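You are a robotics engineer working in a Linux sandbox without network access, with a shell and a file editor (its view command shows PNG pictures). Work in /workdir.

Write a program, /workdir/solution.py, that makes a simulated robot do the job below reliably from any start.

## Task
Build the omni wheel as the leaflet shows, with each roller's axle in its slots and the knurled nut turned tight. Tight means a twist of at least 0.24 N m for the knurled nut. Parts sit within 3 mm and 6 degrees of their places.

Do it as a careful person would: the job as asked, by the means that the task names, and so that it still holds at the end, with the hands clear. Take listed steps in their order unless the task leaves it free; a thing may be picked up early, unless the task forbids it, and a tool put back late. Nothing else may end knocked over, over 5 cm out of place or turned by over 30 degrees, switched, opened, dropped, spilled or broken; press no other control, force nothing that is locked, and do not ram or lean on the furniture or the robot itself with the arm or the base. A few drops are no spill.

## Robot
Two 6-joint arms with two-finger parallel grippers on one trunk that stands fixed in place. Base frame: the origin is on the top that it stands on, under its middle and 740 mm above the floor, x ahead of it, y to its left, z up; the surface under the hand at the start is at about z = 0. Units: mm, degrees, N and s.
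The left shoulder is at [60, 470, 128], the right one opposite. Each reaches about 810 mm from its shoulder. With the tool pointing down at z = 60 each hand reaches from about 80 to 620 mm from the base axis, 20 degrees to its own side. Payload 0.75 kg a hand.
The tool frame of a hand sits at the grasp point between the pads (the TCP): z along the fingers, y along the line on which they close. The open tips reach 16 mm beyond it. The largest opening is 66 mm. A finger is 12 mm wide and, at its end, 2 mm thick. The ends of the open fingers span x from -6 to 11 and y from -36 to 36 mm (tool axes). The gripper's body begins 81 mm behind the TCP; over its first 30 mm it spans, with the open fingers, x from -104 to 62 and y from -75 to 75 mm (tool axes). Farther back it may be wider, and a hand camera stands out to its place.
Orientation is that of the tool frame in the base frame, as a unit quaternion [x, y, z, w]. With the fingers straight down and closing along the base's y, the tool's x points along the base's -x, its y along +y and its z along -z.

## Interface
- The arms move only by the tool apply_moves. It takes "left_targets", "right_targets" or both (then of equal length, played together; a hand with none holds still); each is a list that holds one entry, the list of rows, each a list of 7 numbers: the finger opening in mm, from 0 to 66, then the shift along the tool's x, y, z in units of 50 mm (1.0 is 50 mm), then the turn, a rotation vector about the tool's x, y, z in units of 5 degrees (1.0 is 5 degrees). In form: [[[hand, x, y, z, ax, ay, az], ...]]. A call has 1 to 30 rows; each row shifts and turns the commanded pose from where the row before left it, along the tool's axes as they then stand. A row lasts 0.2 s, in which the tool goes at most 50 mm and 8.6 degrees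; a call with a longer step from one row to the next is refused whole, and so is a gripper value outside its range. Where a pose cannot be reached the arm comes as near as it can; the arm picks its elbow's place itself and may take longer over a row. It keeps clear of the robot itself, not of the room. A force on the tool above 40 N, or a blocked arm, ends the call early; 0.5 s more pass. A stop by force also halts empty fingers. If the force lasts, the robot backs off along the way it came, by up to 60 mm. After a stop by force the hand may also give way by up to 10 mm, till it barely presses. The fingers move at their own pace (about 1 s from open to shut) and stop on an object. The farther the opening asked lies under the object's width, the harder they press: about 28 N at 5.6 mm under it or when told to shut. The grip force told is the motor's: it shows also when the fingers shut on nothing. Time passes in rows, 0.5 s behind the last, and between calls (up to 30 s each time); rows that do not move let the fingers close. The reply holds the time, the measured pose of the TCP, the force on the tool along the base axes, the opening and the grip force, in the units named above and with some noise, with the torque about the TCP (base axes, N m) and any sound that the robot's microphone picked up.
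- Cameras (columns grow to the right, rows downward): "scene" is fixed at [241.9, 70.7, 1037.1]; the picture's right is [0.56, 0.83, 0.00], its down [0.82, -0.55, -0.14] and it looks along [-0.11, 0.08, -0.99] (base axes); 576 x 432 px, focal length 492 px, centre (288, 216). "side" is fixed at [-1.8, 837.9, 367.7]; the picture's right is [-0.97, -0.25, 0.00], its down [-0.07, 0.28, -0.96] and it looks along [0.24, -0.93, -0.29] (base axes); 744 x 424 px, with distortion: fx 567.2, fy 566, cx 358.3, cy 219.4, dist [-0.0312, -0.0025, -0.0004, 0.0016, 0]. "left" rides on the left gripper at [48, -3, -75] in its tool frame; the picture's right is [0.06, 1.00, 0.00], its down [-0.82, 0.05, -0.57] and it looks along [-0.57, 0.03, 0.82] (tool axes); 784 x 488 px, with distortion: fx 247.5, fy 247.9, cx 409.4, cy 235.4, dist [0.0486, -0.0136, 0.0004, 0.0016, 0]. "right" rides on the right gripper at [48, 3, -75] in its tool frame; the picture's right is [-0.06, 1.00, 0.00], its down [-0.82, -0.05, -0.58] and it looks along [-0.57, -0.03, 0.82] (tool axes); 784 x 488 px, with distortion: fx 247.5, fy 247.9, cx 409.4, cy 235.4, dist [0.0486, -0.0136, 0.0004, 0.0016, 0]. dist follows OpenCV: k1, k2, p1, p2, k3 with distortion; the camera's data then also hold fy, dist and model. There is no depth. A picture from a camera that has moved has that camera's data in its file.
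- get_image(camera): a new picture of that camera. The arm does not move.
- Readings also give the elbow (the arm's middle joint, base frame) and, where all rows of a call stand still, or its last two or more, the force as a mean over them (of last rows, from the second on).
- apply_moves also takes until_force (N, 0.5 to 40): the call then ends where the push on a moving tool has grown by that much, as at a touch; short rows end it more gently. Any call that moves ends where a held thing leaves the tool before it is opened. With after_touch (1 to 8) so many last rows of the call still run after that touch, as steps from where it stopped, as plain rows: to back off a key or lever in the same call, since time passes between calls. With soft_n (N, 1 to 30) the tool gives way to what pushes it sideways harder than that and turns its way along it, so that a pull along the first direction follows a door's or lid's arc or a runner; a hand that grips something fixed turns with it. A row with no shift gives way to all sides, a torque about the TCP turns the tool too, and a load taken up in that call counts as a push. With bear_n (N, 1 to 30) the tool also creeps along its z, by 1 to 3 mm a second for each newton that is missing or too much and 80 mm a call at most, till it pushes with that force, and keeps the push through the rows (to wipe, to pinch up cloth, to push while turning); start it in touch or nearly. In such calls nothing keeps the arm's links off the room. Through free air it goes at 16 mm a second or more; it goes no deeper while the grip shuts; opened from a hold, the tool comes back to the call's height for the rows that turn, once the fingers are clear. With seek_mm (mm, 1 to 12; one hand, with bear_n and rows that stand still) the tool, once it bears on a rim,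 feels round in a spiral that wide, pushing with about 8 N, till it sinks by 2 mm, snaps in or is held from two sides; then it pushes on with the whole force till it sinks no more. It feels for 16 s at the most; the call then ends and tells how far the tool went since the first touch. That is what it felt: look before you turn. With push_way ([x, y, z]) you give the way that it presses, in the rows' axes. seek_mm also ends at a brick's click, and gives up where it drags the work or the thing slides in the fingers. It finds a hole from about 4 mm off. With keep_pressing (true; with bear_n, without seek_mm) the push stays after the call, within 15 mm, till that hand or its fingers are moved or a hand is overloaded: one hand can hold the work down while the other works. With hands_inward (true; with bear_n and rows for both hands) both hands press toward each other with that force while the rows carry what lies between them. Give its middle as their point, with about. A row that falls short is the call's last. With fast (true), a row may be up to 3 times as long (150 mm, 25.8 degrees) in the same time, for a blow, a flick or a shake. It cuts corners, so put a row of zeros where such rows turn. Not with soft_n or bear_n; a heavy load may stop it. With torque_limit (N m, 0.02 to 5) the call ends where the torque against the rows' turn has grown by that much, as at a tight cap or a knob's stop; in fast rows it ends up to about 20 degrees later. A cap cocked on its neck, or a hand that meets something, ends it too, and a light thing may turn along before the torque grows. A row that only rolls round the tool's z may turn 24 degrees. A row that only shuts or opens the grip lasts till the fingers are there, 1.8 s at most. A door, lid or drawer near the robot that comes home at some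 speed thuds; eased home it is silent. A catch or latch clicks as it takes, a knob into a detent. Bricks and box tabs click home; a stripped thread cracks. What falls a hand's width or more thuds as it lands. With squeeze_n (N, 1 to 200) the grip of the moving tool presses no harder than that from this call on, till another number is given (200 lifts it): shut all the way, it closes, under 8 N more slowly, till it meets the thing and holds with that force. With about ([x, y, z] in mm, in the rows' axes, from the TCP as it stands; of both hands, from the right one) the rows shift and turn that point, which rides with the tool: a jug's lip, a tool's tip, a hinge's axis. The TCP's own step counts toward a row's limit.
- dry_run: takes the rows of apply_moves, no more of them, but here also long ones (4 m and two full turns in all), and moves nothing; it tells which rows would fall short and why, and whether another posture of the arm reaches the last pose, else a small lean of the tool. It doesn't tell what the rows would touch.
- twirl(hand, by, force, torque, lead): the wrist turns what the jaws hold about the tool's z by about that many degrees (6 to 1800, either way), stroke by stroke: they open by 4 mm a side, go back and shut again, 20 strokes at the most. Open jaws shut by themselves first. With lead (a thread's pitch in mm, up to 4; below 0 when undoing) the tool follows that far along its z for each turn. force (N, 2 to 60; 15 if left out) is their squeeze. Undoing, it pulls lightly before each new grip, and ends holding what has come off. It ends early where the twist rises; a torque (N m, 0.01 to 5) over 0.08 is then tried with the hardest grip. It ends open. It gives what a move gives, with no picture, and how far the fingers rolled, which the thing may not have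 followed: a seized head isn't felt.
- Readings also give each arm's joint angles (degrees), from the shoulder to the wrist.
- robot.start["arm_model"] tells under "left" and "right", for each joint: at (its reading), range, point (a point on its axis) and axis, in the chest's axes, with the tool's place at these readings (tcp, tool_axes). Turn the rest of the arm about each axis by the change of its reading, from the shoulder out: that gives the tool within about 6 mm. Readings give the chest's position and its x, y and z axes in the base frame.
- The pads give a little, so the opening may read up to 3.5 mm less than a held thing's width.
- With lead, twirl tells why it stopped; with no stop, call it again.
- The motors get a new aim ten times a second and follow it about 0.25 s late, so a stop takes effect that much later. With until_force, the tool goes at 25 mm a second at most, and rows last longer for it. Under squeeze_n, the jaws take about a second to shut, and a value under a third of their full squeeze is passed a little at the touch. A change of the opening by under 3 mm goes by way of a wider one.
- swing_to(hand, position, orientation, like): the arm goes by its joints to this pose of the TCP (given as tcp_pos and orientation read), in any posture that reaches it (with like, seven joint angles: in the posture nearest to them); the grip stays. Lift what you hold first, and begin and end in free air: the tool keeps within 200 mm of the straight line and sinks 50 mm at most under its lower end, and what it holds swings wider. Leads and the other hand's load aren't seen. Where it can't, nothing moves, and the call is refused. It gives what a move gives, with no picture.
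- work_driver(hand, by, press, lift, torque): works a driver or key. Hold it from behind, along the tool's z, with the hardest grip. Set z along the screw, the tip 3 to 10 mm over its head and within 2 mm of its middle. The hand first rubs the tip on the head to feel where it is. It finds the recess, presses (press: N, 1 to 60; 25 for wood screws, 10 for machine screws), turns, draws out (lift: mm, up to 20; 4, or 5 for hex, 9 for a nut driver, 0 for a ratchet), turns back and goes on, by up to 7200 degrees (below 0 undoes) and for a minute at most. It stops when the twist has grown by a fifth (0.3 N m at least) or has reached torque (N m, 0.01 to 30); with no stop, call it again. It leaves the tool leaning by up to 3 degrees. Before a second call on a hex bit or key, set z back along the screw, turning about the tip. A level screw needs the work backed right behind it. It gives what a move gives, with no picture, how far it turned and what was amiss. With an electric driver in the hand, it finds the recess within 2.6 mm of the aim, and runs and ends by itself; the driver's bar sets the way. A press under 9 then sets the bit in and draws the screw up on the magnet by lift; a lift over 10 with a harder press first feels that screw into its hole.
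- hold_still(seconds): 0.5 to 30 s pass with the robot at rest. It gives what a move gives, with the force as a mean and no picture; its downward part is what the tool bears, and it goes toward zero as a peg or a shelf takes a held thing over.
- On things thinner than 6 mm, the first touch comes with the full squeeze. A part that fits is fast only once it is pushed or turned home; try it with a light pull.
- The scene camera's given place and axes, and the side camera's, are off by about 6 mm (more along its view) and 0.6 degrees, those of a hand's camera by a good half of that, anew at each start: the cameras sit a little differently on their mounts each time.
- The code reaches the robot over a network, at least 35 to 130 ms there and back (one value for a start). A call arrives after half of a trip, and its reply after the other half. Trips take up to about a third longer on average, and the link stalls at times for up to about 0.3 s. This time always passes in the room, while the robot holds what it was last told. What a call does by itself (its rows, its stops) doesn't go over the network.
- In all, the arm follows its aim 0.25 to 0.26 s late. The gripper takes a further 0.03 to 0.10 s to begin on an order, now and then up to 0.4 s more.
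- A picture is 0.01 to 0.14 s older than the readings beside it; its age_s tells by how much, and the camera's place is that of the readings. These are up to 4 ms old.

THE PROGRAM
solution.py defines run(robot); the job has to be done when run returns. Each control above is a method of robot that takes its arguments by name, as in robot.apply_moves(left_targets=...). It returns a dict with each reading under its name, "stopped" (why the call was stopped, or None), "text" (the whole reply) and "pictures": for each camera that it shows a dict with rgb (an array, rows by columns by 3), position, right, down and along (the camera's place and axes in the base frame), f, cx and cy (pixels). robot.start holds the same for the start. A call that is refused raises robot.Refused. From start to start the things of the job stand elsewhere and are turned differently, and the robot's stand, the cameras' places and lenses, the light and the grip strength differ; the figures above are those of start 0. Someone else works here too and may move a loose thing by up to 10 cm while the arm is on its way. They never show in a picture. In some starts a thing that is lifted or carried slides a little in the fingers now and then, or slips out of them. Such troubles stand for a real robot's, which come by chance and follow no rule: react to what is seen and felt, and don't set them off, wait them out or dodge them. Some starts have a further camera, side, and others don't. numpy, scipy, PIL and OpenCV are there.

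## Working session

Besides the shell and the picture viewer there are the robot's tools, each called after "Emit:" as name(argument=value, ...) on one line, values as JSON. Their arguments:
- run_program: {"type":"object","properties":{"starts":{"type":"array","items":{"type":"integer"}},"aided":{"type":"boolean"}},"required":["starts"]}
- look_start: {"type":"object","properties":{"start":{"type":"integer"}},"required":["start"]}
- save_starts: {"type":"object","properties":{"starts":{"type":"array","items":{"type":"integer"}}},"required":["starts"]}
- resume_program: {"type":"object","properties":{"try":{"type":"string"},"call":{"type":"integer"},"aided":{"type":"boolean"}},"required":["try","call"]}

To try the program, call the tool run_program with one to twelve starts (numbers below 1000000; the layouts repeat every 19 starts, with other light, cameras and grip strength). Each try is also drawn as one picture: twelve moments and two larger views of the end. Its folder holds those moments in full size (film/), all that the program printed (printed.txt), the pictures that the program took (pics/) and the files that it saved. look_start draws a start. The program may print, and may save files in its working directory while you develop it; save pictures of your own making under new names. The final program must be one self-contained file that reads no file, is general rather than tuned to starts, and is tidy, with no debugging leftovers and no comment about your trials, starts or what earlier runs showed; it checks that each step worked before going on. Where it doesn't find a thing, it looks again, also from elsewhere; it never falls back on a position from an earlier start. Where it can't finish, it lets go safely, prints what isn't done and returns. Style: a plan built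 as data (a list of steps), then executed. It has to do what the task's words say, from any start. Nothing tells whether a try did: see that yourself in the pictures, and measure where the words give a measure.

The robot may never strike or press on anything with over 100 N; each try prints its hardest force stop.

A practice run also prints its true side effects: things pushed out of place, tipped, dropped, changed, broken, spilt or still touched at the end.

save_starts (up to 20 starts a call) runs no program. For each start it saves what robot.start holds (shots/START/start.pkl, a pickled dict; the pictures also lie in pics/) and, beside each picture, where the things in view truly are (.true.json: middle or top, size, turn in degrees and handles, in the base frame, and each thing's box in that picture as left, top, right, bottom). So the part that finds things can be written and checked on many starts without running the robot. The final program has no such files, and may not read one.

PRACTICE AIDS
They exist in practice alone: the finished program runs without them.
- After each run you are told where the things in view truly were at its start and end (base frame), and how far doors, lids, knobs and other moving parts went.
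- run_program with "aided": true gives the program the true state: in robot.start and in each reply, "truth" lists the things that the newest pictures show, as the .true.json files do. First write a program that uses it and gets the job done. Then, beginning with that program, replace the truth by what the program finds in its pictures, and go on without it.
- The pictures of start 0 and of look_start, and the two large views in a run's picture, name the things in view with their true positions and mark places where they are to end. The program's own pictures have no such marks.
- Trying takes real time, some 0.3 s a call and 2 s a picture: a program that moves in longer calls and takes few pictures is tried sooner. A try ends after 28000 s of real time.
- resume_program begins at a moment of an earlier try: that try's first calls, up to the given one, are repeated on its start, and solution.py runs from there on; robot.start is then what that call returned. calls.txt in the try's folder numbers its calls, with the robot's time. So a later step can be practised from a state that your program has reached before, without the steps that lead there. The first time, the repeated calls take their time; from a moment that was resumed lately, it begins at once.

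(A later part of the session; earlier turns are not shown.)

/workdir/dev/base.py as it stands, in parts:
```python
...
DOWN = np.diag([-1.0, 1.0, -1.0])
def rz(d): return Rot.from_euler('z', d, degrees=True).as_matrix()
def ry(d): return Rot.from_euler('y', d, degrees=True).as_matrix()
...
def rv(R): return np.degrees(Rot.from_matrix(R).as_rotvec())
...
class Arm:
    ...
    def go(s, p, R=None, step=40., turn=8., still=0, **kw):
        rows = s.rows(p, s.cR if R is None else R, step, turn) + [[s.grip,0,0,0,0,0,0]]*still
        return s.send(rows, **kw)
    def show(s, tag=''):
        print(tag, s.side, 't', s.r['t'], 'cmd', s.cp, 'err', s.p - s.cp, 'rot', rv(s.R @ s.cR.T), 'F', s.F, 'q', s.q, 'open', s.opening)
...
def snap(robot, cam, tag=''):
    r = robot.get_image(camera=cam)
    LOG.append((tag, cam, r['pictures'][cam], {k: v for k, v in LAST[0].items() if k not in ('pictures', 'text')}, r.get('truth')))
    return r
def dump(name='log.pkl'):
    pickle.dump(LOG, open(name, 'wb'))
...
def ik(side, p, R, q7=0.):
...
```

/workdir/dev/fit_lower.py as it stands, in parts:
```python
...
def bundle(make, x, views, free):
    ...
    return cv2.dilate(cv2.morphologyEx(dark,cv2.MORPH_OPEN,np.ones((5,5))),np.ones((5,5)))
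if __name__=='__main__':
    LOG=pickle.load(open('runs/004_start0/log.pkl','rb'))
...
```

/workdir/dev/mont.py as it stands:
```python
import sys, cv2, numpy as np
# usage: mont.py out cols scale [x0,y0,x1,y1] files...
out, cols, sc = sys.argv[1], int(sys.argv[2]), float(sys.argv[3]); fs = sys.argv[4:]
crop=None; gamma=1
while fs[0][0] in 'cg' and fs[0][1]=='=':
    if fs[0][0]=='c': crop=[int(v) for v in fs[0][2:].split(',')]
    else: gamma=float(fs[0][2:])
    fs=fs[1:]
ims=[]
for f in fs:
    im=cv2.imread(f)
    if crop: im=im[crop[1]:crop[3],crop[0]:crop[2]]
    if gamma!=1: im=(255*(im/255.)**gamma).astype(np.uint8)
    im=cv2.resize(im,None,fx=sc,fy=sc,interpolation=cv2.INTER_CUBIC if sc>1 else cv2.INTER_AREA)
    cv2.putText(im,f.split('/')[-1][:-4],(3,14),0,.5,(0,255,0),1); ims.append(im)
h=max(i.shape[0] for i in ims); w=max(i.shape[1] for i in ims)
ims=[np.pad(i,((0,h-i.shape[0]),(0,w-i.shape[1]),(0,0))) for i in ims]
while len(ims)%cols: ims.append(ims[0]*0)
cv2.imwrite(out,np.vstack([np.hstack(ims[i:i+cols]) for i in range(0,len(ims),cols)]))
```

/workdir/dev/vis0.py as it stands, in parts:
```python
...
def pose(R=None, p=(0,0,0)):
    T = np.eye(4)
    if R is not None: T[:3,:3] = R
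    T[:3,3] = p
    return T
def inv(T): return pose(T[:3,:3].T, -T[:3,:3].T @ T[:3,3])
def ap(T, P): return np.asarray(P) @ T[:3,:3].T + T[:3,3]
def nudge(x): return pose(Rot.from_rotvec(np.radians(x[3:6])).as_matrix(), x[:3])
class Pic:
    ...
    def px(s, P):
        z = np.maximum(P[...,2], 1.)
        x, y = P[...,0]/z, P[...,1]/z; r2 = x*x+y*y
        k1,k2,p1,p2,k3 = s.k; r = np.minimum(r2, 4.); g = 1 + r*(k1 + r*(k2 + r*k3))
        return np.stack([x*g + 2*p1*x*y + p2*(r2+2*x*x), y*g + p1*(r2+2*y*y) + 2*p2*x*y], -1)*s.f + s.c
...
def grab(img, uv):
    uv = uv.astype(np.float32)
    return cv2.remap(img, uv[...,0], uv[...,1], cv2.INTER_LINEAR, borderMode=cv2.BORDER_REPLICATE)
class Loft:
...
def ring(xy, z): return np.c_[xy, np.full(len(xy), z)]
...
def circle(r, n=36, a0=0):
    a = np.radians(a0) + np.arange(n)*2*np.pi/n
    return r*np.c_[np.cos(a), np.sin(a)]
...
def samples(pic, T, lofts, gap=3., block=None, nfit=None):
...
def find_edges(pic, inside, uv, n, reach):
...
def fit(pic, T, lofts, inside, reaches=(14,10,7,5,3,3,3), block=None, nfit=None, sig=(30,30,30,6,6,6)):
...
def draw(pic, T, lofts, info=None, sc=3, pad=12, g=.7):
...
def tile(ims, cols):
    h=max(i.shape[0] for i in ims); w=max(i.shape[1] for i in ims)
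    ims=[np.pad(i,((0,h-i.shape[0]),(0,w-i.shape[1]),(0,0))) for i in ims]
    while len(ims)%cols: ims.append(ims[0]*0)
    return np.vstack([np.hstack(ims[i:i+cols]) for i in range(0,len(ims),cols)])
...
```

View /workdir/v/a.png

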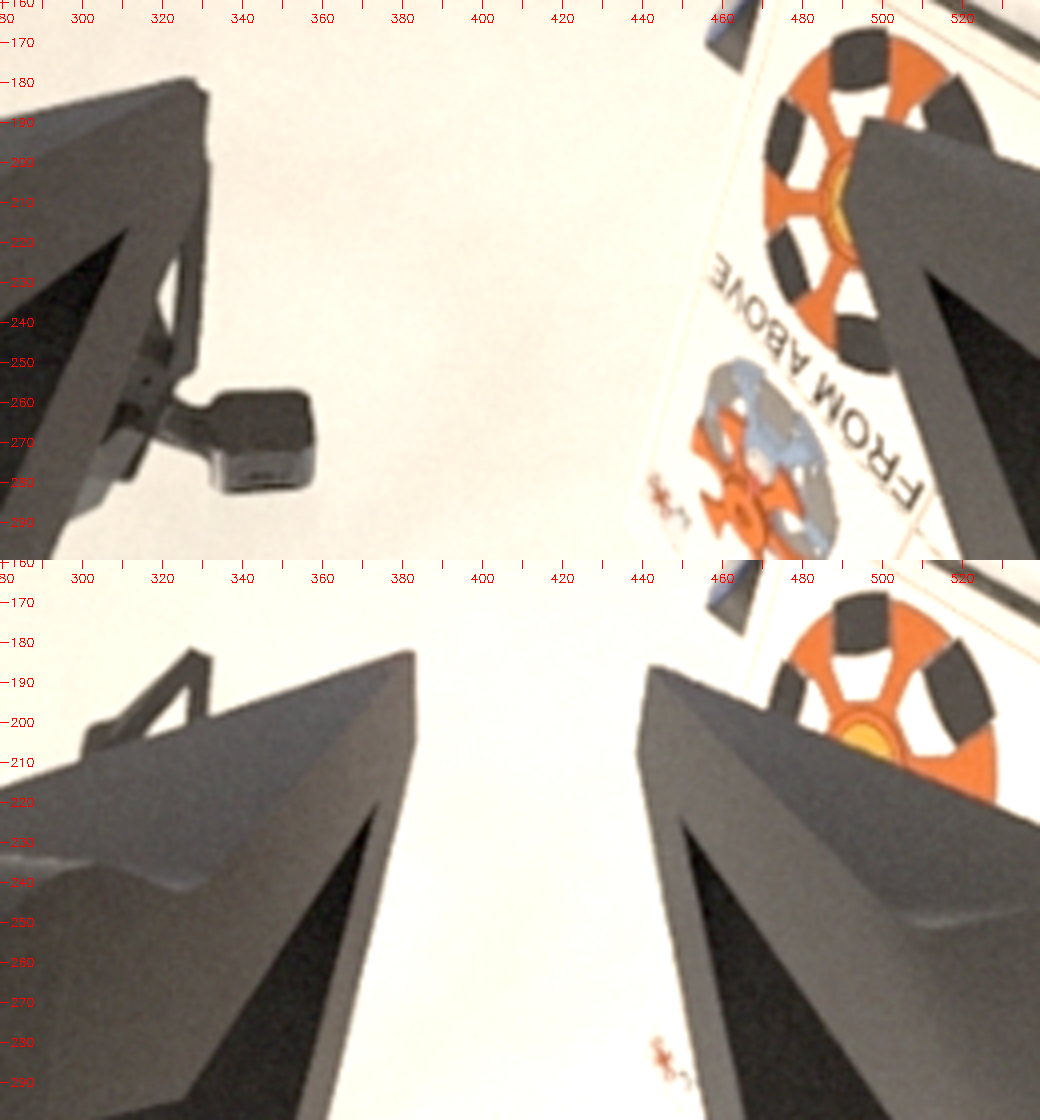

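```bash
cd /workdir; cat > dev/fing.py <<'EOF'
import sys; sys.path.insert(0,'dev')
from fit_lower import *
LOG=[l for l in pickle.load(open('runs/004_start0/log.pkl','rb')) if l[0]=='finger']
def camtool(r,s,pic): return inv(pose(Rot.from_quat(r[s+'_orientation']).as_matrix(), r[s+'_tcp_pos']))@pic.T
ims=[]
for st in range(0,19):
    r=pickle.load(open(f'shots/{st}/start.pkl','rb'))
    o=[]
    for s in ('left','right'):
        pic=Pic(r['pictures'][s]); C=camtool(r,s,pic); o+=[C[:3,3],rv(C[:3,:3])]
        if st<8: ims.append(cv2.resize((255*(np.clip(pic.rgb[150:260,270:550,::-1]*1.5,0,255)/255)**.8).astype(np.uint8),None,fx=1.3,fy=1.3))
    print(st,*o, r['pictures']['left']['f'], r['pictures']['right']['cx'], r['pictures']['right']['dist'][0])
cv2.imwrite('v/a.png',tile(ims,4))
EOF
python3 dev/fing.py
```

```text
0 [ 48.65  -3.65 -74.63] [-27.95 -26.47  83.63] [ 47.99   1.81 -73.84] [-26.75 -28.48  90.15] 247.5 409.4 0.0486
1 [ 48.95  -4.   -74.95] [-27.93 -26.5   83.48] [ 47.94   2.3  -74.03] [-26.8  -28.59  90.15] 247.5 409.4 0.0486
2 [ 48.71  -3.9  -74.75] [-28.1  -26.42  83.69] [ 48.09   1.96 -73.94] [-26.85 -28.56  90.16] 247.5 409.4 0.0486
3 [ 47.06  -2.16 -75.03] [-28.04 -26.53  83.65] [ 48.19   3.46 -74.07] [-26.86 -28.56  90.21] 247.5 409.4 0.0486
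4 [ 47.7   -4.25 -74.75] [-28.19 -26.42  83.66] [ 47.29   2.55 -74.05] [-26.89 -28.51  90.27] 247.5 409.4 0.0486
5 [ 47.6   -3.8  -74.77] [-28.15 -26.52  83.67] [ 47.29   2.6  -74.05] [-26.95 -28.49  90.27] 247.5 409.4 0.0486
6 [ 48.85  -3.1  -74.94] [-28.02 -26.49  83.58] [ 48.05   2.11 -74.14] [-26.78 -28.54  90.16] 247.5 409.4 0.0486
7 [ 49.1   -2.85 -74.73] [-28.14 -26.39  83.59] [ 48.79   2.6  -74.25] [-26.8  -28.5   90.22] 247.5 409.4 0.0486
8 [ 48.5   -3.65 -74.85] [-27.94 -26.41  83.68] [ 47.84   2.36 -73.94] [-26.77 -28.61  90.16] 247.5 409.4 0.0486
9 [ 47.84  -1.9  -74.43] [-28.1  -26.36  83.57] [ 48.58   3.36 -73.87] [-26.97 -28.49  90.2 ] 247.5 409.4 0.0486
10 [ 48.95  -2.9  -74.72] [-28.19 -26.55  83.61] [ 48.45   2.4  -74.32] [-26.89 -28.49  90.16] 247.5 409.4 0.0486
11 [ 49.49  -3.7  -74.54] [-28.18 -26.44  83.52] [ 47.94   2.06 -73.74] [-26.88 -28.48  90.17] 247.5 409.4 0.0486
12 [ 46.99  -1.94 -74.64] [-28.16 -26.43  83.61] [ 48.19   3.55 -74.06] [-26.85 -28.64  90.21] 247.5 409.4 0.0486
13 [ 47.15  -2.71 -74.24] [-28.18 -26.48  83.59] [ 47.7    3.71 -74.24] [-26.87 -28.47  90.15] 247.5 409.4 0.0486
14 [ 46.49  -3.15 -74.57] [-28.15 -26.41  83.56] [ 46.49   3.46 -73.47] [-26.8  -28.49  90.12] 247.5 409.4 0.0486
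15 [ 46.95  -2.61 -74.44] [-28.17 -26.51  83.61] [ 47.73   3.46 -73.88] [-26.94 -28.52  90.16] 247.5 409.4 0.0486
16 [ 47.04  -3.99 -74.75] [-28.07 -26.51  83.58] [ 47.24   2.91 -73.96] [-26.9  -28.62  90.22] 247.5 409.4 0.0486
17 [ 49.3   -2.7  -74.33] [-28.12 -26.39  83.62] [ 48.54   2.31 -73.74] [-26.84 -28.45  90.25] 247.5 409.4 0.0486
18 [ 48.75  -4.15 -74.74] [-28.14 -26.41  83.55] [ 47.54   2.05 -74.15] [-26.81 -28.43  90.22] 247.5 409.4 0.0486
```

View /workdir/v/a.png

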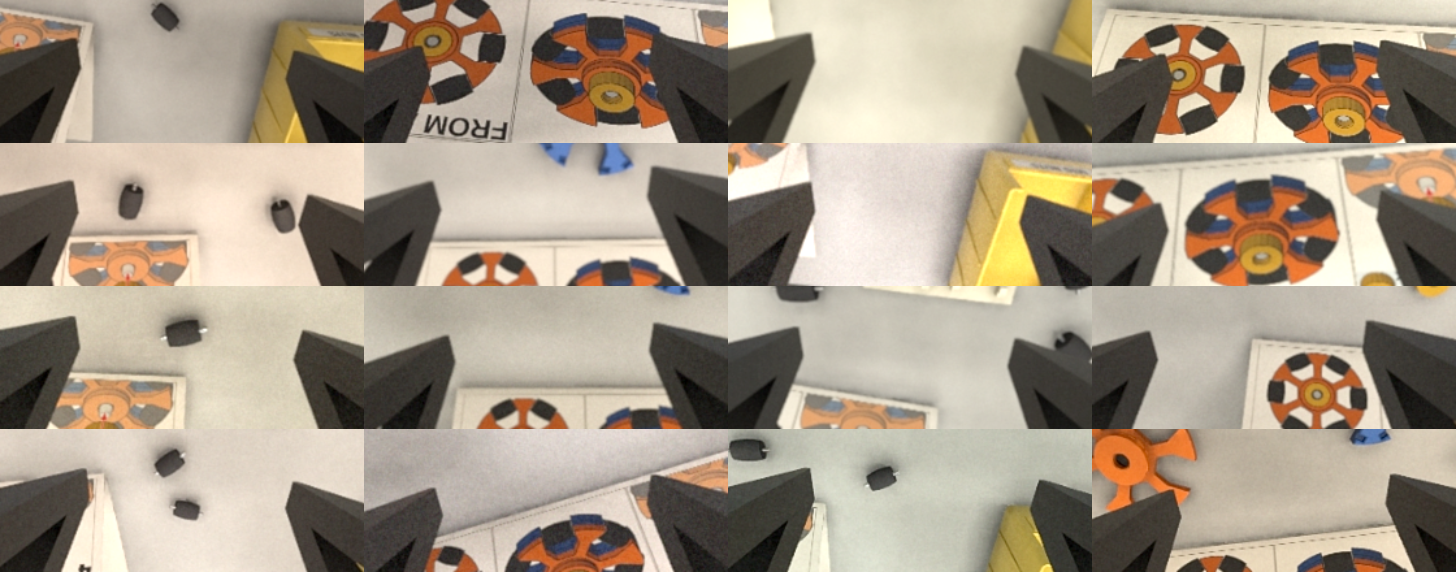

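```bash
cd /workdir; cat > dev/fing.py <<'EOF'
import sys; sys.path.insert(0,'dev')
from fit_lower import *
ALL=pickle.load(open('runs/004_start0/log.pkl','rb'))
def camtool(r,s,pic): return inv(pose(Rot.from_quat(r[s+'_orientation']).as_matrix(), r[s+'_tcp_pos']))@pic.T
for s in ('left','right'):
    Cs=[camtool(l[3],s,Pic(l[2])) for l in ALL if l[1]==s]
    a=np.array([np.r_[C[:3,3],rv(Cs[0][:3,:3].T@C[:3,:3])] for C in Cs]); print(a.mean(0),a.std(0)); print(a[:8])
names='zt xa xb tt xo yo xi xn'.split(); x0=np.array([16,6,-3.5,1.5,12,32,-6,12.])
def fingers(x,op):
    zt,xa,xb,tt,xo,yo,xi,xn=x; out=[]
    for g in (1,-1):
        r0=np.array([(xb,0),(xa,0),(xa,tt),(xb,tt)]); r1=np.array([(xi,0),(xn,0),(xo,yo),(xi+8,yo)])
        rs=[ring((r+[0,op/2])[::g]*[1,g],z) for r,z in ((r1,-20),(r0,zt))]
        out.append(Loft(rs))
    return out
def rough(pic,C,op,x):
    lofts=fingers(x,op); best=(-1e9,)
    a,b,t,P,uv,n=samples(pic,inv(C),lofts); ok=P[:,2]>-10; uv,n=uv[ok],n[ok]; P=P[ok]
    for dz in np.arange(-6,6.1,1.5):
      for dx in np.arange(-8,8.1,.75):
        for dy in np.arange(-8,8.1,.75):
            u=pic.px(ap(inv(C)@pose(None,C[:3,:3]@[dx,dy,dz]),P))
            sc=(grab(pic.ins,(u-2.5*n)[None])-grab(pic.ins,(u+2.5*n)[None])).sum()
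            if sc>best[0]: best=(sc,inv(C)@pose(None,C[:3,:3]@[dx,dy,dz]))
    return best[1]
def prep(d):
    pic=Pic(d); pic.ins=(np.clip((.62-pic.n.max(2))/.25,0,1)).astype(np.float32); return pic
groups=[]
for s in ('left','right'):
    ls=[l for l in ALL if l[0]=='finger' and l[1]==s][:5]
    groups.append((s,[(prep(l[2]),l[3][s+'_opening']) for l in ls],camtool(ls[0][3],s,Pic(ls[0][2]))))
for st in range(1,19):
    r=pickle.load(open(f'shots/{st}/start.pkl','rb'))
    for s in ('left','right'):
        pic=prep(r['pictures'][s]); groups.append((s,[(pic,66.)],camtool(r,s,pic)))
NOM={'left':pose(Rot.from_rotvec(np.radians([-28.1,-26.45,83.6])).as_matrix(),[48,-3.1,-74.7]),'right':pose(Rot.from_rotvec(np.radians([-26.85,-28.53,90.19])).as_matrix(),[48,2.7,-74.0])}
x=x0; Ts=[rough(g[1][0][0],NOM[g[0]],66.,x) for g in groups]
from scipy.optimize import least_squares
from scipy.sparse import lil_matrix
free=[0,1,2,3,4,5,6]
for reach in (8,6,4,3,2):
    obs=[]
    for gi,(s,pl,_) in enumerate(groups):
        for pic,op in pl:
            a,b,t,P,uv,n=samples(pic,Ts[gi],fingers(x,op),gap=2); k=P[:,2]>-8
            a,b,t,uv,n=a[k],b[k],t[k],uv[k],n[k]; d,ok=find_edges(pic,pic.ins,uv,n,reach)
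            obs.append((gi,pic,op,a[ok],b[ok],t[ok],(uv+n*d[:,None])[ok],n[ok]))
    def res(v):
        y=x.copy(); y[free]=v[:7]; out=[]; Vs={}
        Tn=[T@nudge(v[7+6*i:][:6]) for i,T in enumerate(Ts)]
        for gi,pic,op,a,b,t,tgt,n in obs:
            if op not in Vs: Vs[op]=np.vstack([l.V.reshape(-1,3) for l in fingers(y,op)])
            V=Vs[op]; out.append(((tgt-pic.px(ap(Tn[gi],V[a]+(V[b]-V[a])*t[:,None])))*n).sum(1))
        for (s,_,_),T in zip(groups,Tn):
            E=T@NOM[s]; out.append(np.r_[E[:3,3]/3*.3, rv(E[:3,:3])/.3*.3])
        return np.concatenate(out)
    o=least_squares(res,np.r_[x[free],np.zeros(6*len(Ts))],loss='soft_l1',f_scale=.3,max_nfev=5)
    x=x.copy(); x[free]=o.x[:7]; Ts=[T@nudge(o.x[7+6*i:][:6]) for i,T in enumerate(Ts)]
    print(dict(zip(names,x.round(2).tolist())), np.median(abs(o.fun))*1.48)
E=np.array([np.r_[inv(T)[:3,3]-NOM[g[0]][:3,3], rv((T@NOM[g[0]])[:3,:3]), g[2][:3,3]-NOM[g[0]][:3,3]] for g,T in zip(groups,Ts)]); print(E[:12]); print(E[::2].mean(0),E[1::2].mean(0),E.std(0))
cv2.imwrite('v/a.png',tile([draw(groups[g][1][k][0],Ts[g],fingers(x,groups[g][1][k][1]),sc=1.6,g=.5) for g,k in ((0,0),(0,3),(1,1),(8,0))],2))
EOF
time python3 dev/fing.py
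```

```text
[ 47.94  -3.89 -74.41  -0.14   0.06   0.08] [0.64 0.28 0.32 0.28 0.08 0.07]
[[ 48.89  -3.95 -74.82   0.     0.     0.  ]
 [ 48.71  -3.5  -74.08  -0.15   0.05   0.08]
 [ 48.51  -3.75 -74.48  -0.13   0.02   0.07]
 [ 49.3   -3.31 -74.84  -0.12  -0.03   0.1 ]
 [ 48.47  -4.06 -74.79  -0.1   -0.14   0.1 ]
 [ 48.27  -4.02 -73.85  -0.15   0.07   0.01]
 [ 47.8   -4.23 -74.33  -0.16  -0.05   0.06]
 [ 48.66  -4.05 -74.65  -0.14   0.05   0.05]]
[ 48.72   2.55 -74.31   0.05   0.05   0.07] [0.38 0.34 0.53 0.06 0.06 0.08]
[[ 47.95   2.84 -73.69   0.     0.     0.  ]
 [ 47.96   2.08 -73.56  -0.01  -0.08  -0.03]
 [ 48.39   2.17 -73.35   0.04  -0.01  -0.02]
 [ 48.53   1.89 -74.59   0.07   0.07  -0.08]
 [ 48.2    2.21 -73.65   0.07  -0.01   0.04]
 [ 48.84   1.97 -73.47   0.01   0.08  -0.02]
 [ 48.68   2.74 -74.65   0.1    0.12   0.05]
 [ 48.55   3.1  -73.55   0.07   0.12   0.03]]
{'zt': 15.84, 'xa': 6.97, 'xb': -3.09, 'tt': 1.51, 'xo': 10.11, 'yo': 31.44, 'xi': -7.27, 'xn': 12.0} 1.0107255978457341
{'zt': 15.98, 'xa': 7.45, 'xb': -3.06, 'tt': 1.65, 'xo': 10.3, 'yo': 31.49, 'xi': -7.32, 'xn': 12.0} 0.6824169302670532
{'zt': 15.93, 'xa': 7.39, 'xb': -2.66, 'tt': 1.41, 'xo': 10.4, 'yo': 31.25, 'xi': -8.24, 'xn': 12.0} 0.40180168144784956
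{'zt': 15.91, 'xa': 7.36, 'xb': -2.65, 'tt': 1.34, 'xo': 11.5, 'yo': 27.4, 'xi': -8.51, 'xn': 12.0} 0.2654432672875043
{'zt': 15.92, 'xa': 7.39, 'xb': -2.65, 'tt': 1.35, 'xo': 11.52, 'yo': 27.37, 'xi': -8.51, 'xn': 12.0} 0.22375336518317238
[[ -0.04  -0.56  -0.78   0.58   0.06  -0.07   0.47  -1.     0.36]
 [ -3.2    1.93   3.45   0.85  -0.34   0.54   0.75   0.04  -0.83]
 [ -2.68  -0.37  -5.61  -1.     0.67   0.22   0.95  -0.9   -0.25]
 [  0.19   0.93  -2.68   0.09   0.23  -0.14  -0.06  -0.4   -0.03]
 [ -4.05  -0.76   4.64  -0.3    0.63   0.08   0.71  -0.8   -0.05]
 [ -5.44   0.28  -4.63  -0.64  -0.26  -0.43   0.09  -0.74   0.06]
 [ -0.45  -1.28  -1.81   0.01   0.61   0.03  -0.94   0.94  -0.33]
 [  1.91   0.37   1.51   0.83  -0.44   0.03   0.19   0.76  -0.07]
 [ -5.43  -0.58   0.58  -0.77   0.43   0.1   -0.3   -1.15  -0.05]
 [  1.72  -1.94 -10.19  -0.2   -0.15  -0.04  -0.71  -0.15  -0.05]
 [  0.85   1.34  -0.99   0.58   0.16  -0.3   -0.4   -0.7   -0.07]
 [ -2.74   3.03  -3.93  -0.5   -0.98   0.43  -0.71  -0.1   -0.05]]
[-1.52  0.35 -0.05 -0.11  0.25  0.03  0.1  -0.14  0.04] [ 0.52  0.27 -1.91  0.2  -0.27 -0.12 -0.07  0.03 -0.04] [3.1  1.42 3.85 0.52 0.41 0.26 0.77 0.67 0.25]
real	0m36.568s
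user	0m38.480s
sys	0m1.136s
```

View /workdir/v/a.png

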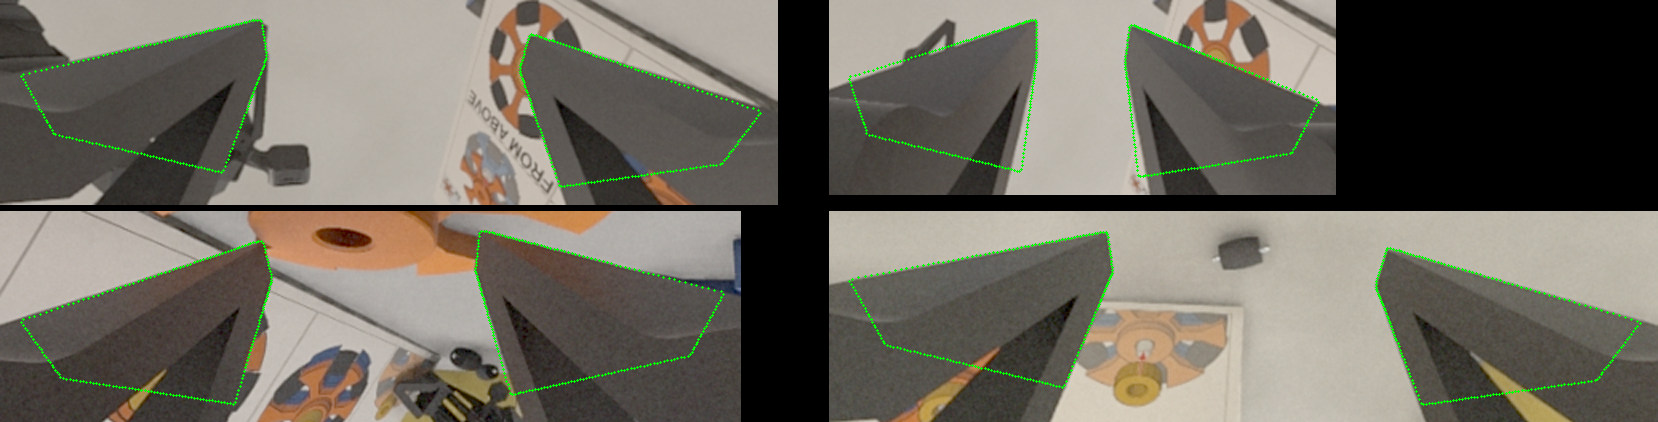

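```bash
cd /workdir; python3 - <<'EOF'
s=open('dev/fing.py').read()
s=s.replace("names='zt xa xb tt xo yo xi xn'.split(); x0=np.array([16,6,-3.5,1.5,12,32,-6,12.])","names='zt xa xb tt xo yo xi y0 yi xn'.split(); x0=np.array([16,7.4,-2.6,1.4,11.5,27.4,-8,0,1,12.])")
s=s.replace("zt,xa,xb,tt,xo,yo,xi,xn=x","zt,xa,xb,tt,xo,yo,xi,y0,yi,xn=x").replace("[(xb,0),(xa,0),(xa,tt),(xb,tt)]","[(xb,y0),(xa,y0),(xa,tt+y0),(xb,tt+y0)]").replace("[(xi,0),(xn,0),","[(xi,yi),(xn,yi),")
s=s.replace("free=[0,1,2,3,4,5,6]","free=[1,2,3,4,5,6,7,8]").replace("v[:7]","v[:8]").replace("[7+6*i:]","[8+6*i:]").replace("o.x[:7]","o.x[:8]").replace("max_nfev=5","max_nfev=8").replace("for reach in (8,6,4,3,2)","for reach in (8,6,4,3,2,2)")
s=s.replace("for s in ('left','right'):\n    Cs","for s in ():\n    Cs").replace("np.arange(-6,6.1,1.5)","np.arange(-12,12.1,2)")
open('dev/fing.py','w').write(s)
EOF
time python3 dev/fing.py
```

```text
{'zt': 16.0, 'xa': 7.51, 'xb': -2.59, 'tt': 1.47, 'xo': 11.88, 'yo': 27.01, 'xi': -9.46, 'y0': 0.22, 'yi': 0.85, 'xn': 12.0} 0.26576748036501335
{'zt': 16.0, 'xa': 7.77, 'xb': -2.21, 'tt': 1.52, 'xo': 13.9, 'yo': 20.97, 'xi': -14.0, 'y0': 0.03, 'yi': 3.04, 'xn': 12.0} 0.14136441518126472
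{'zt': 16.0, 'xa': 7.94, 'xb': -1.99, 'tt': 1.67, 'xo': 15.31, 'yo': 16.74, 'xi': -14.68, 'y0': -0.01, 'yi': 3.43, 'xn': 12.0} 0.10786450602837325
{'zt': 16.0, 'xa': 8.0, 'xb': -1.93, 'tt': 1.67, 'xo': 15.22, 'yo': 17.24, 'xi': -14.69, 'y0': -0.01, 'yi': 3.46, 'xn': 12.0} 0.10368109428951068
{'zt': 16.0, 'xa': 8.0, 'xb': -1.93, 'tt': 1.67, 'xo': 15.22, 'yo': 17.25, 'xi': -14.7, 'y0': -0.01, 'yi': 3.46, 'xn': 12.0} 0.10287406158238571
{'zt': 16.0, 'xa': 8.0, 'xb': -1.93, 'tt': 1.67, 'xo': 15.22, 'yo': 17.24, 'xi': -14.7, 'y0': -0.01, 'yi': 3.46, 'xn': 12.0} 0.10346541812339437
[[-0.29 -0.21 -2.01 -0.2   0.25  0.01  0.47 -1.    0.36]
 [-3.18  2.72  2.68  0.31  0.09  0.47  0.75  0.04 -0.83]
 [-1.28 -1.74 -4.87 -0.49  0.03  0.21  0.95 -0.9  -0.25]
 [ 0.72  1.41 -2.72 -0.02  0.45 -0.2  -0.06 -0.4  -0.03]
 [-3.27 -2.69  5.16 -0.11 -0.39  0.04  0.71 -0.8  -0.05]
 [-3.44  1.01 -3.66  0.25  0.06 -0.45  0.09 -0.74  0.06]
 [ 0.21 -2.9  -1.59  0.07 -0.18  0.06 -0.94  0.94 -0.33]
 [ 1.71  1.45  1.01  0.24  0.12 -0.03  0.19  0.76 -0.07]
 [-3.83 -1.92  1.26 -0.1  -0.23  0.09 -0.3  -1.15 -0.05]
 [ 2.33 -1.78 -7.72  0.16 -0.18 -0.13 -0.71 -0.15 -0.05]
 [ 1.19  0.23 -1.09  0.37 -0.41 -0.31 -0.4  -0.7  -0.07]
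 [-1.65  4.88 -3.24 -0.13 -0.09  0.44 -0.71 -0.1  -0.05]]
[-0.77 -0.74  0.14 -0.02 -0.3   0.02  0.1  -0.14  0.04] [ 0.88  1.21 -1.83  0.05  0.2  -0.13 -0.07  0.03 -0.04] [2.52 2.04 3.6  0.21 0.33 0.25 0.77 0.67 0.25]
real	1m19.352s
user	1m25.916s
sys	0m0.989s
```

```bash
cd /workdir
cat dev/base.py > solution.py; cat >> solution.py <<'EOF'
def run(robot):
    L, Rr = Arm(robot,'left'), Arm(robot,'right')
    Rr.go([250,-250,200], DOWN)
    L.go([230,40,150], rz(-30) @ DOWN)
    B = rz(-ik('left', L.cp, L.cR)[0])
    def pr(tag): print(tag, B.T@(L.p-L.cp), ik('left', L.p, L.R)-ik('left', L.cp, L.cR), B.T@L.F)
    L.go([230,40,100]); pr('s')
    for i in range(8):
        L.go(L.cp+[0,0,-.01]); pr('tiny')
    for i in range(4):
        L.go(L.cp); pr('zero')
    for step in (30,10,2):
        for i in range(6):
            L.go([230,40,140]); L.go([230,40,100], step=step); pr('down%d'%step)
    L.go([230,40,140]); L.go([230,40,120]); pr('x')
    for i in range(6):
        L.go(L.cp-[0,0,6], step=1, still=3); pr('slow')
    L.go([280,140,200], DOWN)
    Rr.go([250,-200,90], DOWN)
    L.go([250,90,150], rz(-90) @ DOWN @ ry(-25)); L.show(); snap(robot,'left','hand')
    Rr.go([250,-200,90], rz(90)@DOWN); snap(robot,'left','hand')
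    Rr.go([250,-200,90], rz(45)@DOWN); snap(robot,'left','hand')
    dump()
EOF
```

```text
(no output)
```

Emit:
run_program(starts=[4])

```text
start 4: the program ran to its end; ended at 97 s after 67 calls; force stops 0; side effects: none; picture: runs/005_start4/film.png
truly, at the start (base frame, mm): lower hub middle [323.0, 7.0, 23.0], turned 22.0 degrees; roller middle [93.0, 149.0, 12.0], turned 86.0 degrees; roller middle [336.0, 121.0, 12.0], turned -11.0 degrees; roller middle [191.0, 48.0, 12.0], turned 12.0 degrees; roller middle [345.0, 355.0, 12.0], turned 32.0 degrees; roller middle [203.0, 359.0, 12.0], turned -53.0 degrees; roller middle [424.0, 209.0, 12.0], turned -71.0 degrees; upper hub middle [310.0, -191.0, 10.0], turned -37.0 degrees; knurled nut middle [313.0, -312.0, 8.0], turned 82.0 degrees; roller holder middle [305.0, 230.0, 10.0], turned -90.0 degrees; leaflet middle [587.0, 16.0, 133.0], turned -85.0 degrees; parts bin middle [590.0, 500.0, 63.0], turned -90.0 degrees
truly, at the end (base frame, mm): lower hub middle [323.0, 7.0, 23.0], turned 22.0 degrees; roller middle [93.0, 149.0, 12.0], turned 86.0 degrees; roller middle [336.0, 121.0, 12.0], turned -11.0 degrees; roller middle [191.0, 48.0, 12.0], turned 12.0 degrees; roller middle [345.0, 355.0, 12.0], turned 32.0 degrees; roller middle [203.0, 359.0, 12.0], turned -53.0 degrees; roller middle [424.0, 209.0, 12.0], turned -71.0 degrees; upper hub middle [310.0, -191.0, 10.0], turned -37.0 degrees; knurled nut middle [313.0, -312.0, 8.0], turned 82.0 degrees; roller holder middle [305.0, 230.0, 10.0], turned -90.0 degrees; leaflet middle [587.0, 16.0, 133.0], turned -85.0 degrees
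ero [-1.56  0.94  3.78] [ 0.03 -0.57  0.16 -0.36  0.3   0.22] [-1.65 -0.1   2.1 ]
zero [-1.6   0.85  3.58] [ 0.04 -0.57  0.2  -0.36  0.26  0.23] [-1.28 -0.25  1.4 ]
zero [-1.6   0.85  3.48] [ 0.04 -0.56  0.21 -0.36  0.24  0.23] [-1.88  0.42  1.8 ]
zero [-1.6   0.85  3.38] [ 0.04 -0.56  0.22 -0.36  0.23  0.23] [-1.77  0.7   0.3 ]
down30 [-0.59  0.13  5.2 ] [ 0.14 -0.57 -0.13 -0.38  0.42  0.22] [2.1  0.68 3.8 ]
down30 [-1.13  0.13  5.5 ] [ 0.11 -0.74  0.1  -0.31  0.28  0.18] [ 2.42 -0.42  4.3 ]
down30 [-0.21  0.3   5.9 ] [ 0.09 -0.59 -0.23 -0.31  0.45  0.16] [ 2.49 -0.23  4.1 ]
down30 [-0.3   0.33  5.8 ] [ 0.16 -0.58 -0.21 -0.48  0.46  0.26] [ 2.53 -0.14  3.4 ]
down30 [2.23 0.19 5.2 ] [ 0.14 -0.13 -0.82 -0.41  0.52  0.23] [2.88 0.48 3.5 ]
down30 [2.56 0.49 6.  ] [ 0.11 -0.11 -1.02 -0.41  0.69  0.19] [ 2.17 -0.21  3.9 ]
down10 [0.98 0.58 3.6 ] [ 0.08 -0.07 -0.59 -0.36  0.56  0.15] [ 3.83 -1.19  2.9 ]
down10 [0.44 0.58 5.  ] [ 0.09 -0.36 -0.42 -0.38  0.5   0.17] [ 3.01 -0.01  3.9 ]
down10 [0.98 0.58 6.3 ] [ 0.09 -0.32 -0.74 -0.38  0.78  0.17] [2.82 0.61 4.  ]
down10 [-0.5   0.63  4.8 ] [ 0.07 -0.42 -0.28 -0.36  0.59  0.14] [3.43 0.26 4.  ]
down10 [0.5  0.99 5.8 ] [ 0.04 -0.39 -0.53 -0.38  0.64  0.12] [ 1.47 -0.37  3.8 ]
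down10 [0.57 0.63 5.8 ] [ 0.12 -0.42 -0.48 -0.48  0.56  0.22] [ 2.84 -0.69  3.6 ]
down2 [0.68 0.91 5.9 ] [ 0.09 -0.4  -0.53 -0.48  0.59  0.19] [3.9  0.61 4.4 ]
down2 [0.89 0.62 6.  ] [ 0.09 -0.43 -0.5  -0.41  0.5   0.18] [ 2.84 -0.69  4.3 ]
down2 [0.67 0.6  5.2 ] [ 0.12 -0.37 -0.44 -0.48  0.47  0.23] [ 2.84 -0.16  4.2 ]
down2 [0.8  0.65 6.1 ] [ 0.12 -0.39 -0.58 -0.48  0.63  0.22] [ 2.93 -0.19  4.4 ]
down2 [0.85 0.52 5.1 ] [ 0.1  -0.39 -0.39 -0.41  0.34  0.19] [ 2.49 -0.23  4.  ]
down2 [0.63 0.5  5.6 ] [ 0.11 -0.46 -0.38 -0.41  0.4   0.19] [ 2.97 -0.64  3.5 ]
x [ 0.63  0.5  -1.  ] [ 0.08  0.48 -0.57 -0.35  0.54  0.14] [6.48 0.34 3.3 ]
slow [0.57 0.63 0.  ] [ 0.09  0.21 -0.33 -0.4   0.26  0.16] [5.55 0.71 2.1 ]
slow [0.48 0.67 2.9 ] [ 0.06 -0.01 -0.55 -0.33  0.61  0.12] [ 1.99 -0.14  3.1 ]
slow [0.98 0.58 5.4 ] [ 0.09 -0.27 -0.64 -0.38  0.63  0.16] [2.99 0.75 3.5 ]
slow [0.61 0.73 5.  ] [ 0.07 -0.33 -0.46 -0.38  0.52  0.15] [ 0.11 -0.26  2.9 ]
slow [1.46 0.71 6.  ] [ 0.08 -0.35 -0.63 -0.41  0.55  0.18] [1.41 0.84 3.3 ]
slow [1.56 0.67 6.5 ] [ 0.09 -0.38 -0.69 -0.41  0.64  0.19] [2.95 0.12 2.8 ]
 left t 92.0 cmd [250.  90. 150.] err [ 0.6 -1.4  0.4] rot [ 0.5  -0.19 -0.12] F [ 2.5 -5.7  3.4] q [ 57.5   1.9   0.  106.3  16.3  52.  -40.6] open 66.0
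```

```bash
cd /workdir; head -10 runs/005_start4/printed.txt; P=runs/005_start4/pics; python3 dev/mont.py v/a.png 2 1 g=0.6 $(ls $P/*.png | tail -n 3)
```

```text
s [-1.29  1.37  7.1 ] [-0.04 -0.85 -0.04 -0.31  0.53  0.24] [2.74 0.96 3.4 ]
tiny [-1.19  1.33  5.31] [-0.01 -0.69  0.04 -0.38  0.37  0.3 ] [-1.75  0.48  2.5 ]
tiny [-1.23  1.24  5.12] [ 0.01 -0.68  0.08 -0.38  0.33  0.31] [-0.91  0.68  1.8 ]
tiny [-1.27  1.15  4.93] [ 0.02 -0.68  0.11 -0.38  0.3   0.32] [-0.99  1.04  2.5 ]
tiny [-1.58  1.16  4.74] [ 0.04 -0.67  0.13 -0.45  0.36  0.26] [-1.51  0.27  2.4 ]
tiny [-1.58  1.16  4.65] [ 0.04 -0.66  0.14 -0.45  0.34  0.26] [-1.15  0.89  2.3 ]
tiny [-1.62  1.07  4.46] [ 0.06 -0.66  0.17 -0.45  0.31  0.27] [-2.03  0.59  2.8 ]
tiny [-1.62  1.07  4.37] [ 0.02 -0.61  0.11 -0.36  0.39  0.2 ] [-2.55  0.36  2.2 ]
tiny [-1.56  0.94  3.88] [ 0.03 -0.58  0.15 -0.36  0.31  0.22] [-1.86  0.2   2.7 ]
zero [-1.56  0.94  3.78] [ 0.03 -0.57  0.16 -0.36  0.3   0.22] [-1.65 -0.1   2.1 ]
```

View /workdir/v/a.png

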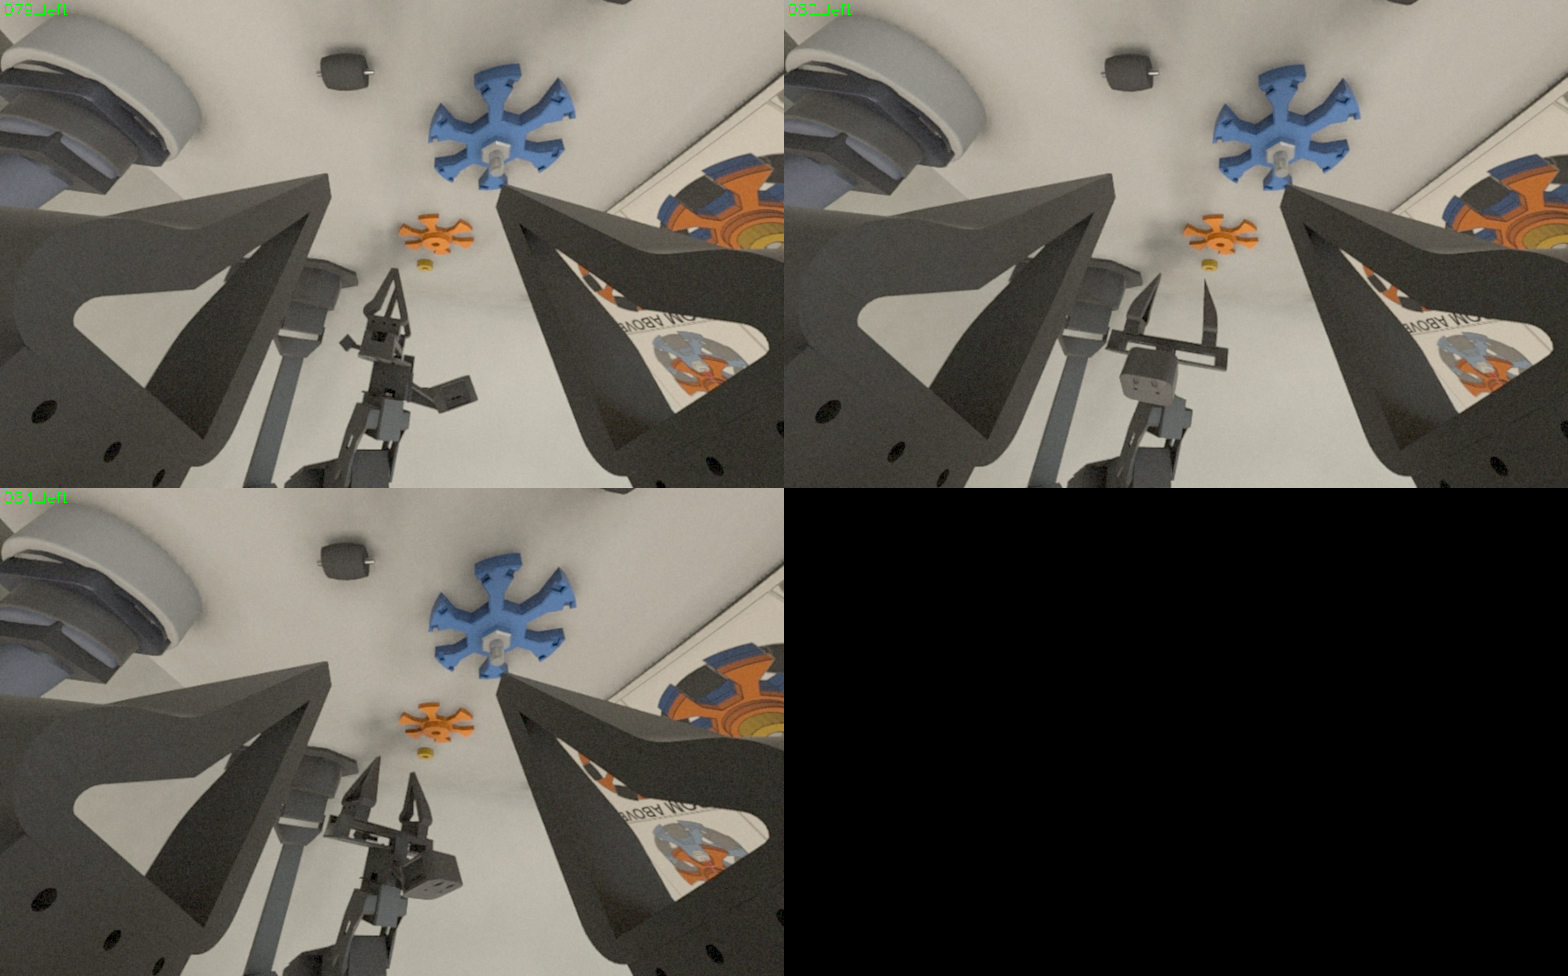

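```bash
cd /workdir; cat > dev/hand.py <<'EOF'
import sys; sys.path.insert(0,'dev')
from fit_lower import *
LOG=pickle.load(open('runs/005_start4/log.pkl','rb'))
def plane(pic,T,o,u,v,nu,nv,res):
    a,b=np.meshgrid(np.arange(nu/res)*res,np.arange(nv/res)*res)
    return grab(pic.im,pic.px(ap(T,np.array(o)+a[...,None]*np.array(u)+b[...,None]*np.array(v))))
def grid(im,res,u0,v0,st=20):
    im=(255*(np.clip(im*1.3,0,255)/255)**.7).astype(np.uint8)[...,::-1].copy()
    for i in range(0,int(im.shape[1]*res)+1,st):
        cv2.line(im,(int(i/res),0),(int(i/res),im.shape[0]),(0,160,0)); cv2.putText(im,str(u0+i),(int(i/res)-12,12),0,.35,(0,0,255))
    for i in range(0,int(im.shape[0]*res)+1,st):
        cv2.line(im,(0,int(i/res)),(im.shape[1],int(i/res)),(0,160,0)); cv2.putText(im,str(v0+i),(0,int(i/res)+4),0,.35,(0,0,255))
    return im
if __name__=='__main__':
    out=[]
    for l,u in ((LOG[0],(1,0,0)),(LOG[1],(0,1,0))):
        pic=Pic(l[2]); r=l[3]; T=inv(pic.T)@pose(Rot.from_quat(r['right_orientation']).as_matrix(), r['right_tcp_pos'])
        out.append(grid(plane(pic,T,np.array(u)*-160+[0,0,-260],u,(0,0,1),300,300,.5),.5,-160,-260))
    cv2.imwrite('v/a.png',tile(out,2))
EOF
python3 dev/hand.py
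cat > dev/fit_roller.py <<'EOF'
import sys; sys.path.insert(0,'dev')
from fit_lower import *
names='r re hl'.split(); x0=np.array([11.5,9.7,15.])
YX=np.array([[0,0,1],[1,0,0],[0,1,0.]])
def roller(x):
    r,re,hl=x
    return [Loft([ring(circle(r-(r-re)*t*t,40),hl*t)@YX.T for t in np.linspace(-1,1,7)]), Loft([ring(circle(2,12),z)@YX.T for z in (-22,22)])],
if __name__=='__main__':
    L2=pickle.load(open('runs/002_start0/log.pkl','rb')); L5=pickle.load(open('runs/005_start4/log.pkl','rb')); L4=pickle.load(open('runs/004_start0/log.pkl','rb'))
    V=[(L2[1][2]['pictures']['left'],(333,134,-76)),(L2[3][2]['pictures']['left'],(246,99,168)),(L2[6][2]['pictures']['left'],(246,99,168)),(L2[7][2]['pictures']['left'],(246,99,168)),(L4[5][2],(246,99,168)),(L4[7][2],(246,99,168))]
    x=x0; pics=[];Ts=[]
    for d,(a,b,c) in V:
        pic=Pic(d); pic.ins=(np.clip((.62-pic.n.max(2))/.25,0,1)).astype(np.float32); pics.append(pic)
        T=inv(pic.T)@pose(rz(c-1.6),[a-3,b-5,10.5]); Ts.append(T)
    for it in range(4):
        views=[]
        for pic,T in zip(pics,Ts):
            T,I=fit(pic,T,roller(x)[0],pic.ins,nfit=1,reaches=(14,10,7,5,3,3) if it<1 else (3,3),sig=(10,10,3,1,2,5)); views.append((pic,T,I))
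        x,Ts=bundle(roller,x,views,[1,2]); print(dict(zip(names,x.round(2).tolist())))
    for (pic,_,I),T in zip(views,Ts):
        W=pic.T@T; print(W[:3,3], np.degrees(np.arcsin(W[2,0])),np.degrees(np.arctan2(W[1,0],W[0,0])), I['good'],I['tot'],round(I['rms'],2),round(I['bias'],2),I['sd'])
    cv2.imwrite('v/b.png',tile([draw(v[0],T,roller(x)[0],v[2],sc=4,pad=8) for v,T in zip(views,Ts)],6))
EOF
python3 dev/fit_roller.py
```

```text
bias 0.2571887832908846 mad 0.0902343989652123
{'r': 11.5, 're': 9.71, 'hl': 15.05}
bias 0.11858628960563075 mad 0.0870393690162002
{'r': 11.5, 're': 9.72, 'hl': 15.1}
bias 0.3066162213739829 mad 0.08399095704903209
{'r': 11.5, 're': 9.71, 'hl': 15.11}
bias 0.2421066004092205 mad 0.0888367685515174
{'r': 11.5, 're': 9.68, 'hl': 15.1}
[333.56 130.67   6.05] 1.141827039991731 -78.52609058825144 32 54 0.09 0.04 [0.58 0.42 2.54 1.   1.59 0.82 0.29]
[246.95  92.56   4.1 ] -0.1344878473004728 166.3488167407542 29 46 0.09 0.02 [1.1  1.79 2.35 1.   1.75 1.73 0.31]
[243.57  92.44   7.91] 0.6694551633455644 166.59214171486403 43 61 0.08 0.03 [0.7  0.32 1.97 1.   1.65 0.84 0.35]
[243.25  93.28   8.97] -0.21436550905766022 166.7818623784062 33 72 0.09 -0.03 [0.63 0.13 1.49 1.   1.61 0.77 0.42]
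[247.74  93.77   5.1 ] -0.6909670075205409 166.41449358477067 45 73 0.07 0.02 [0.61 1.38 1.83 0.99 1.25 1.08 0.41]
[246.51  92.62   6.69] -0.900606125683729 166.46323532679696 48 71 0.1 0.03 [1.   1.25 1.51 0.99 1.36 1.18 0.4 ]
```

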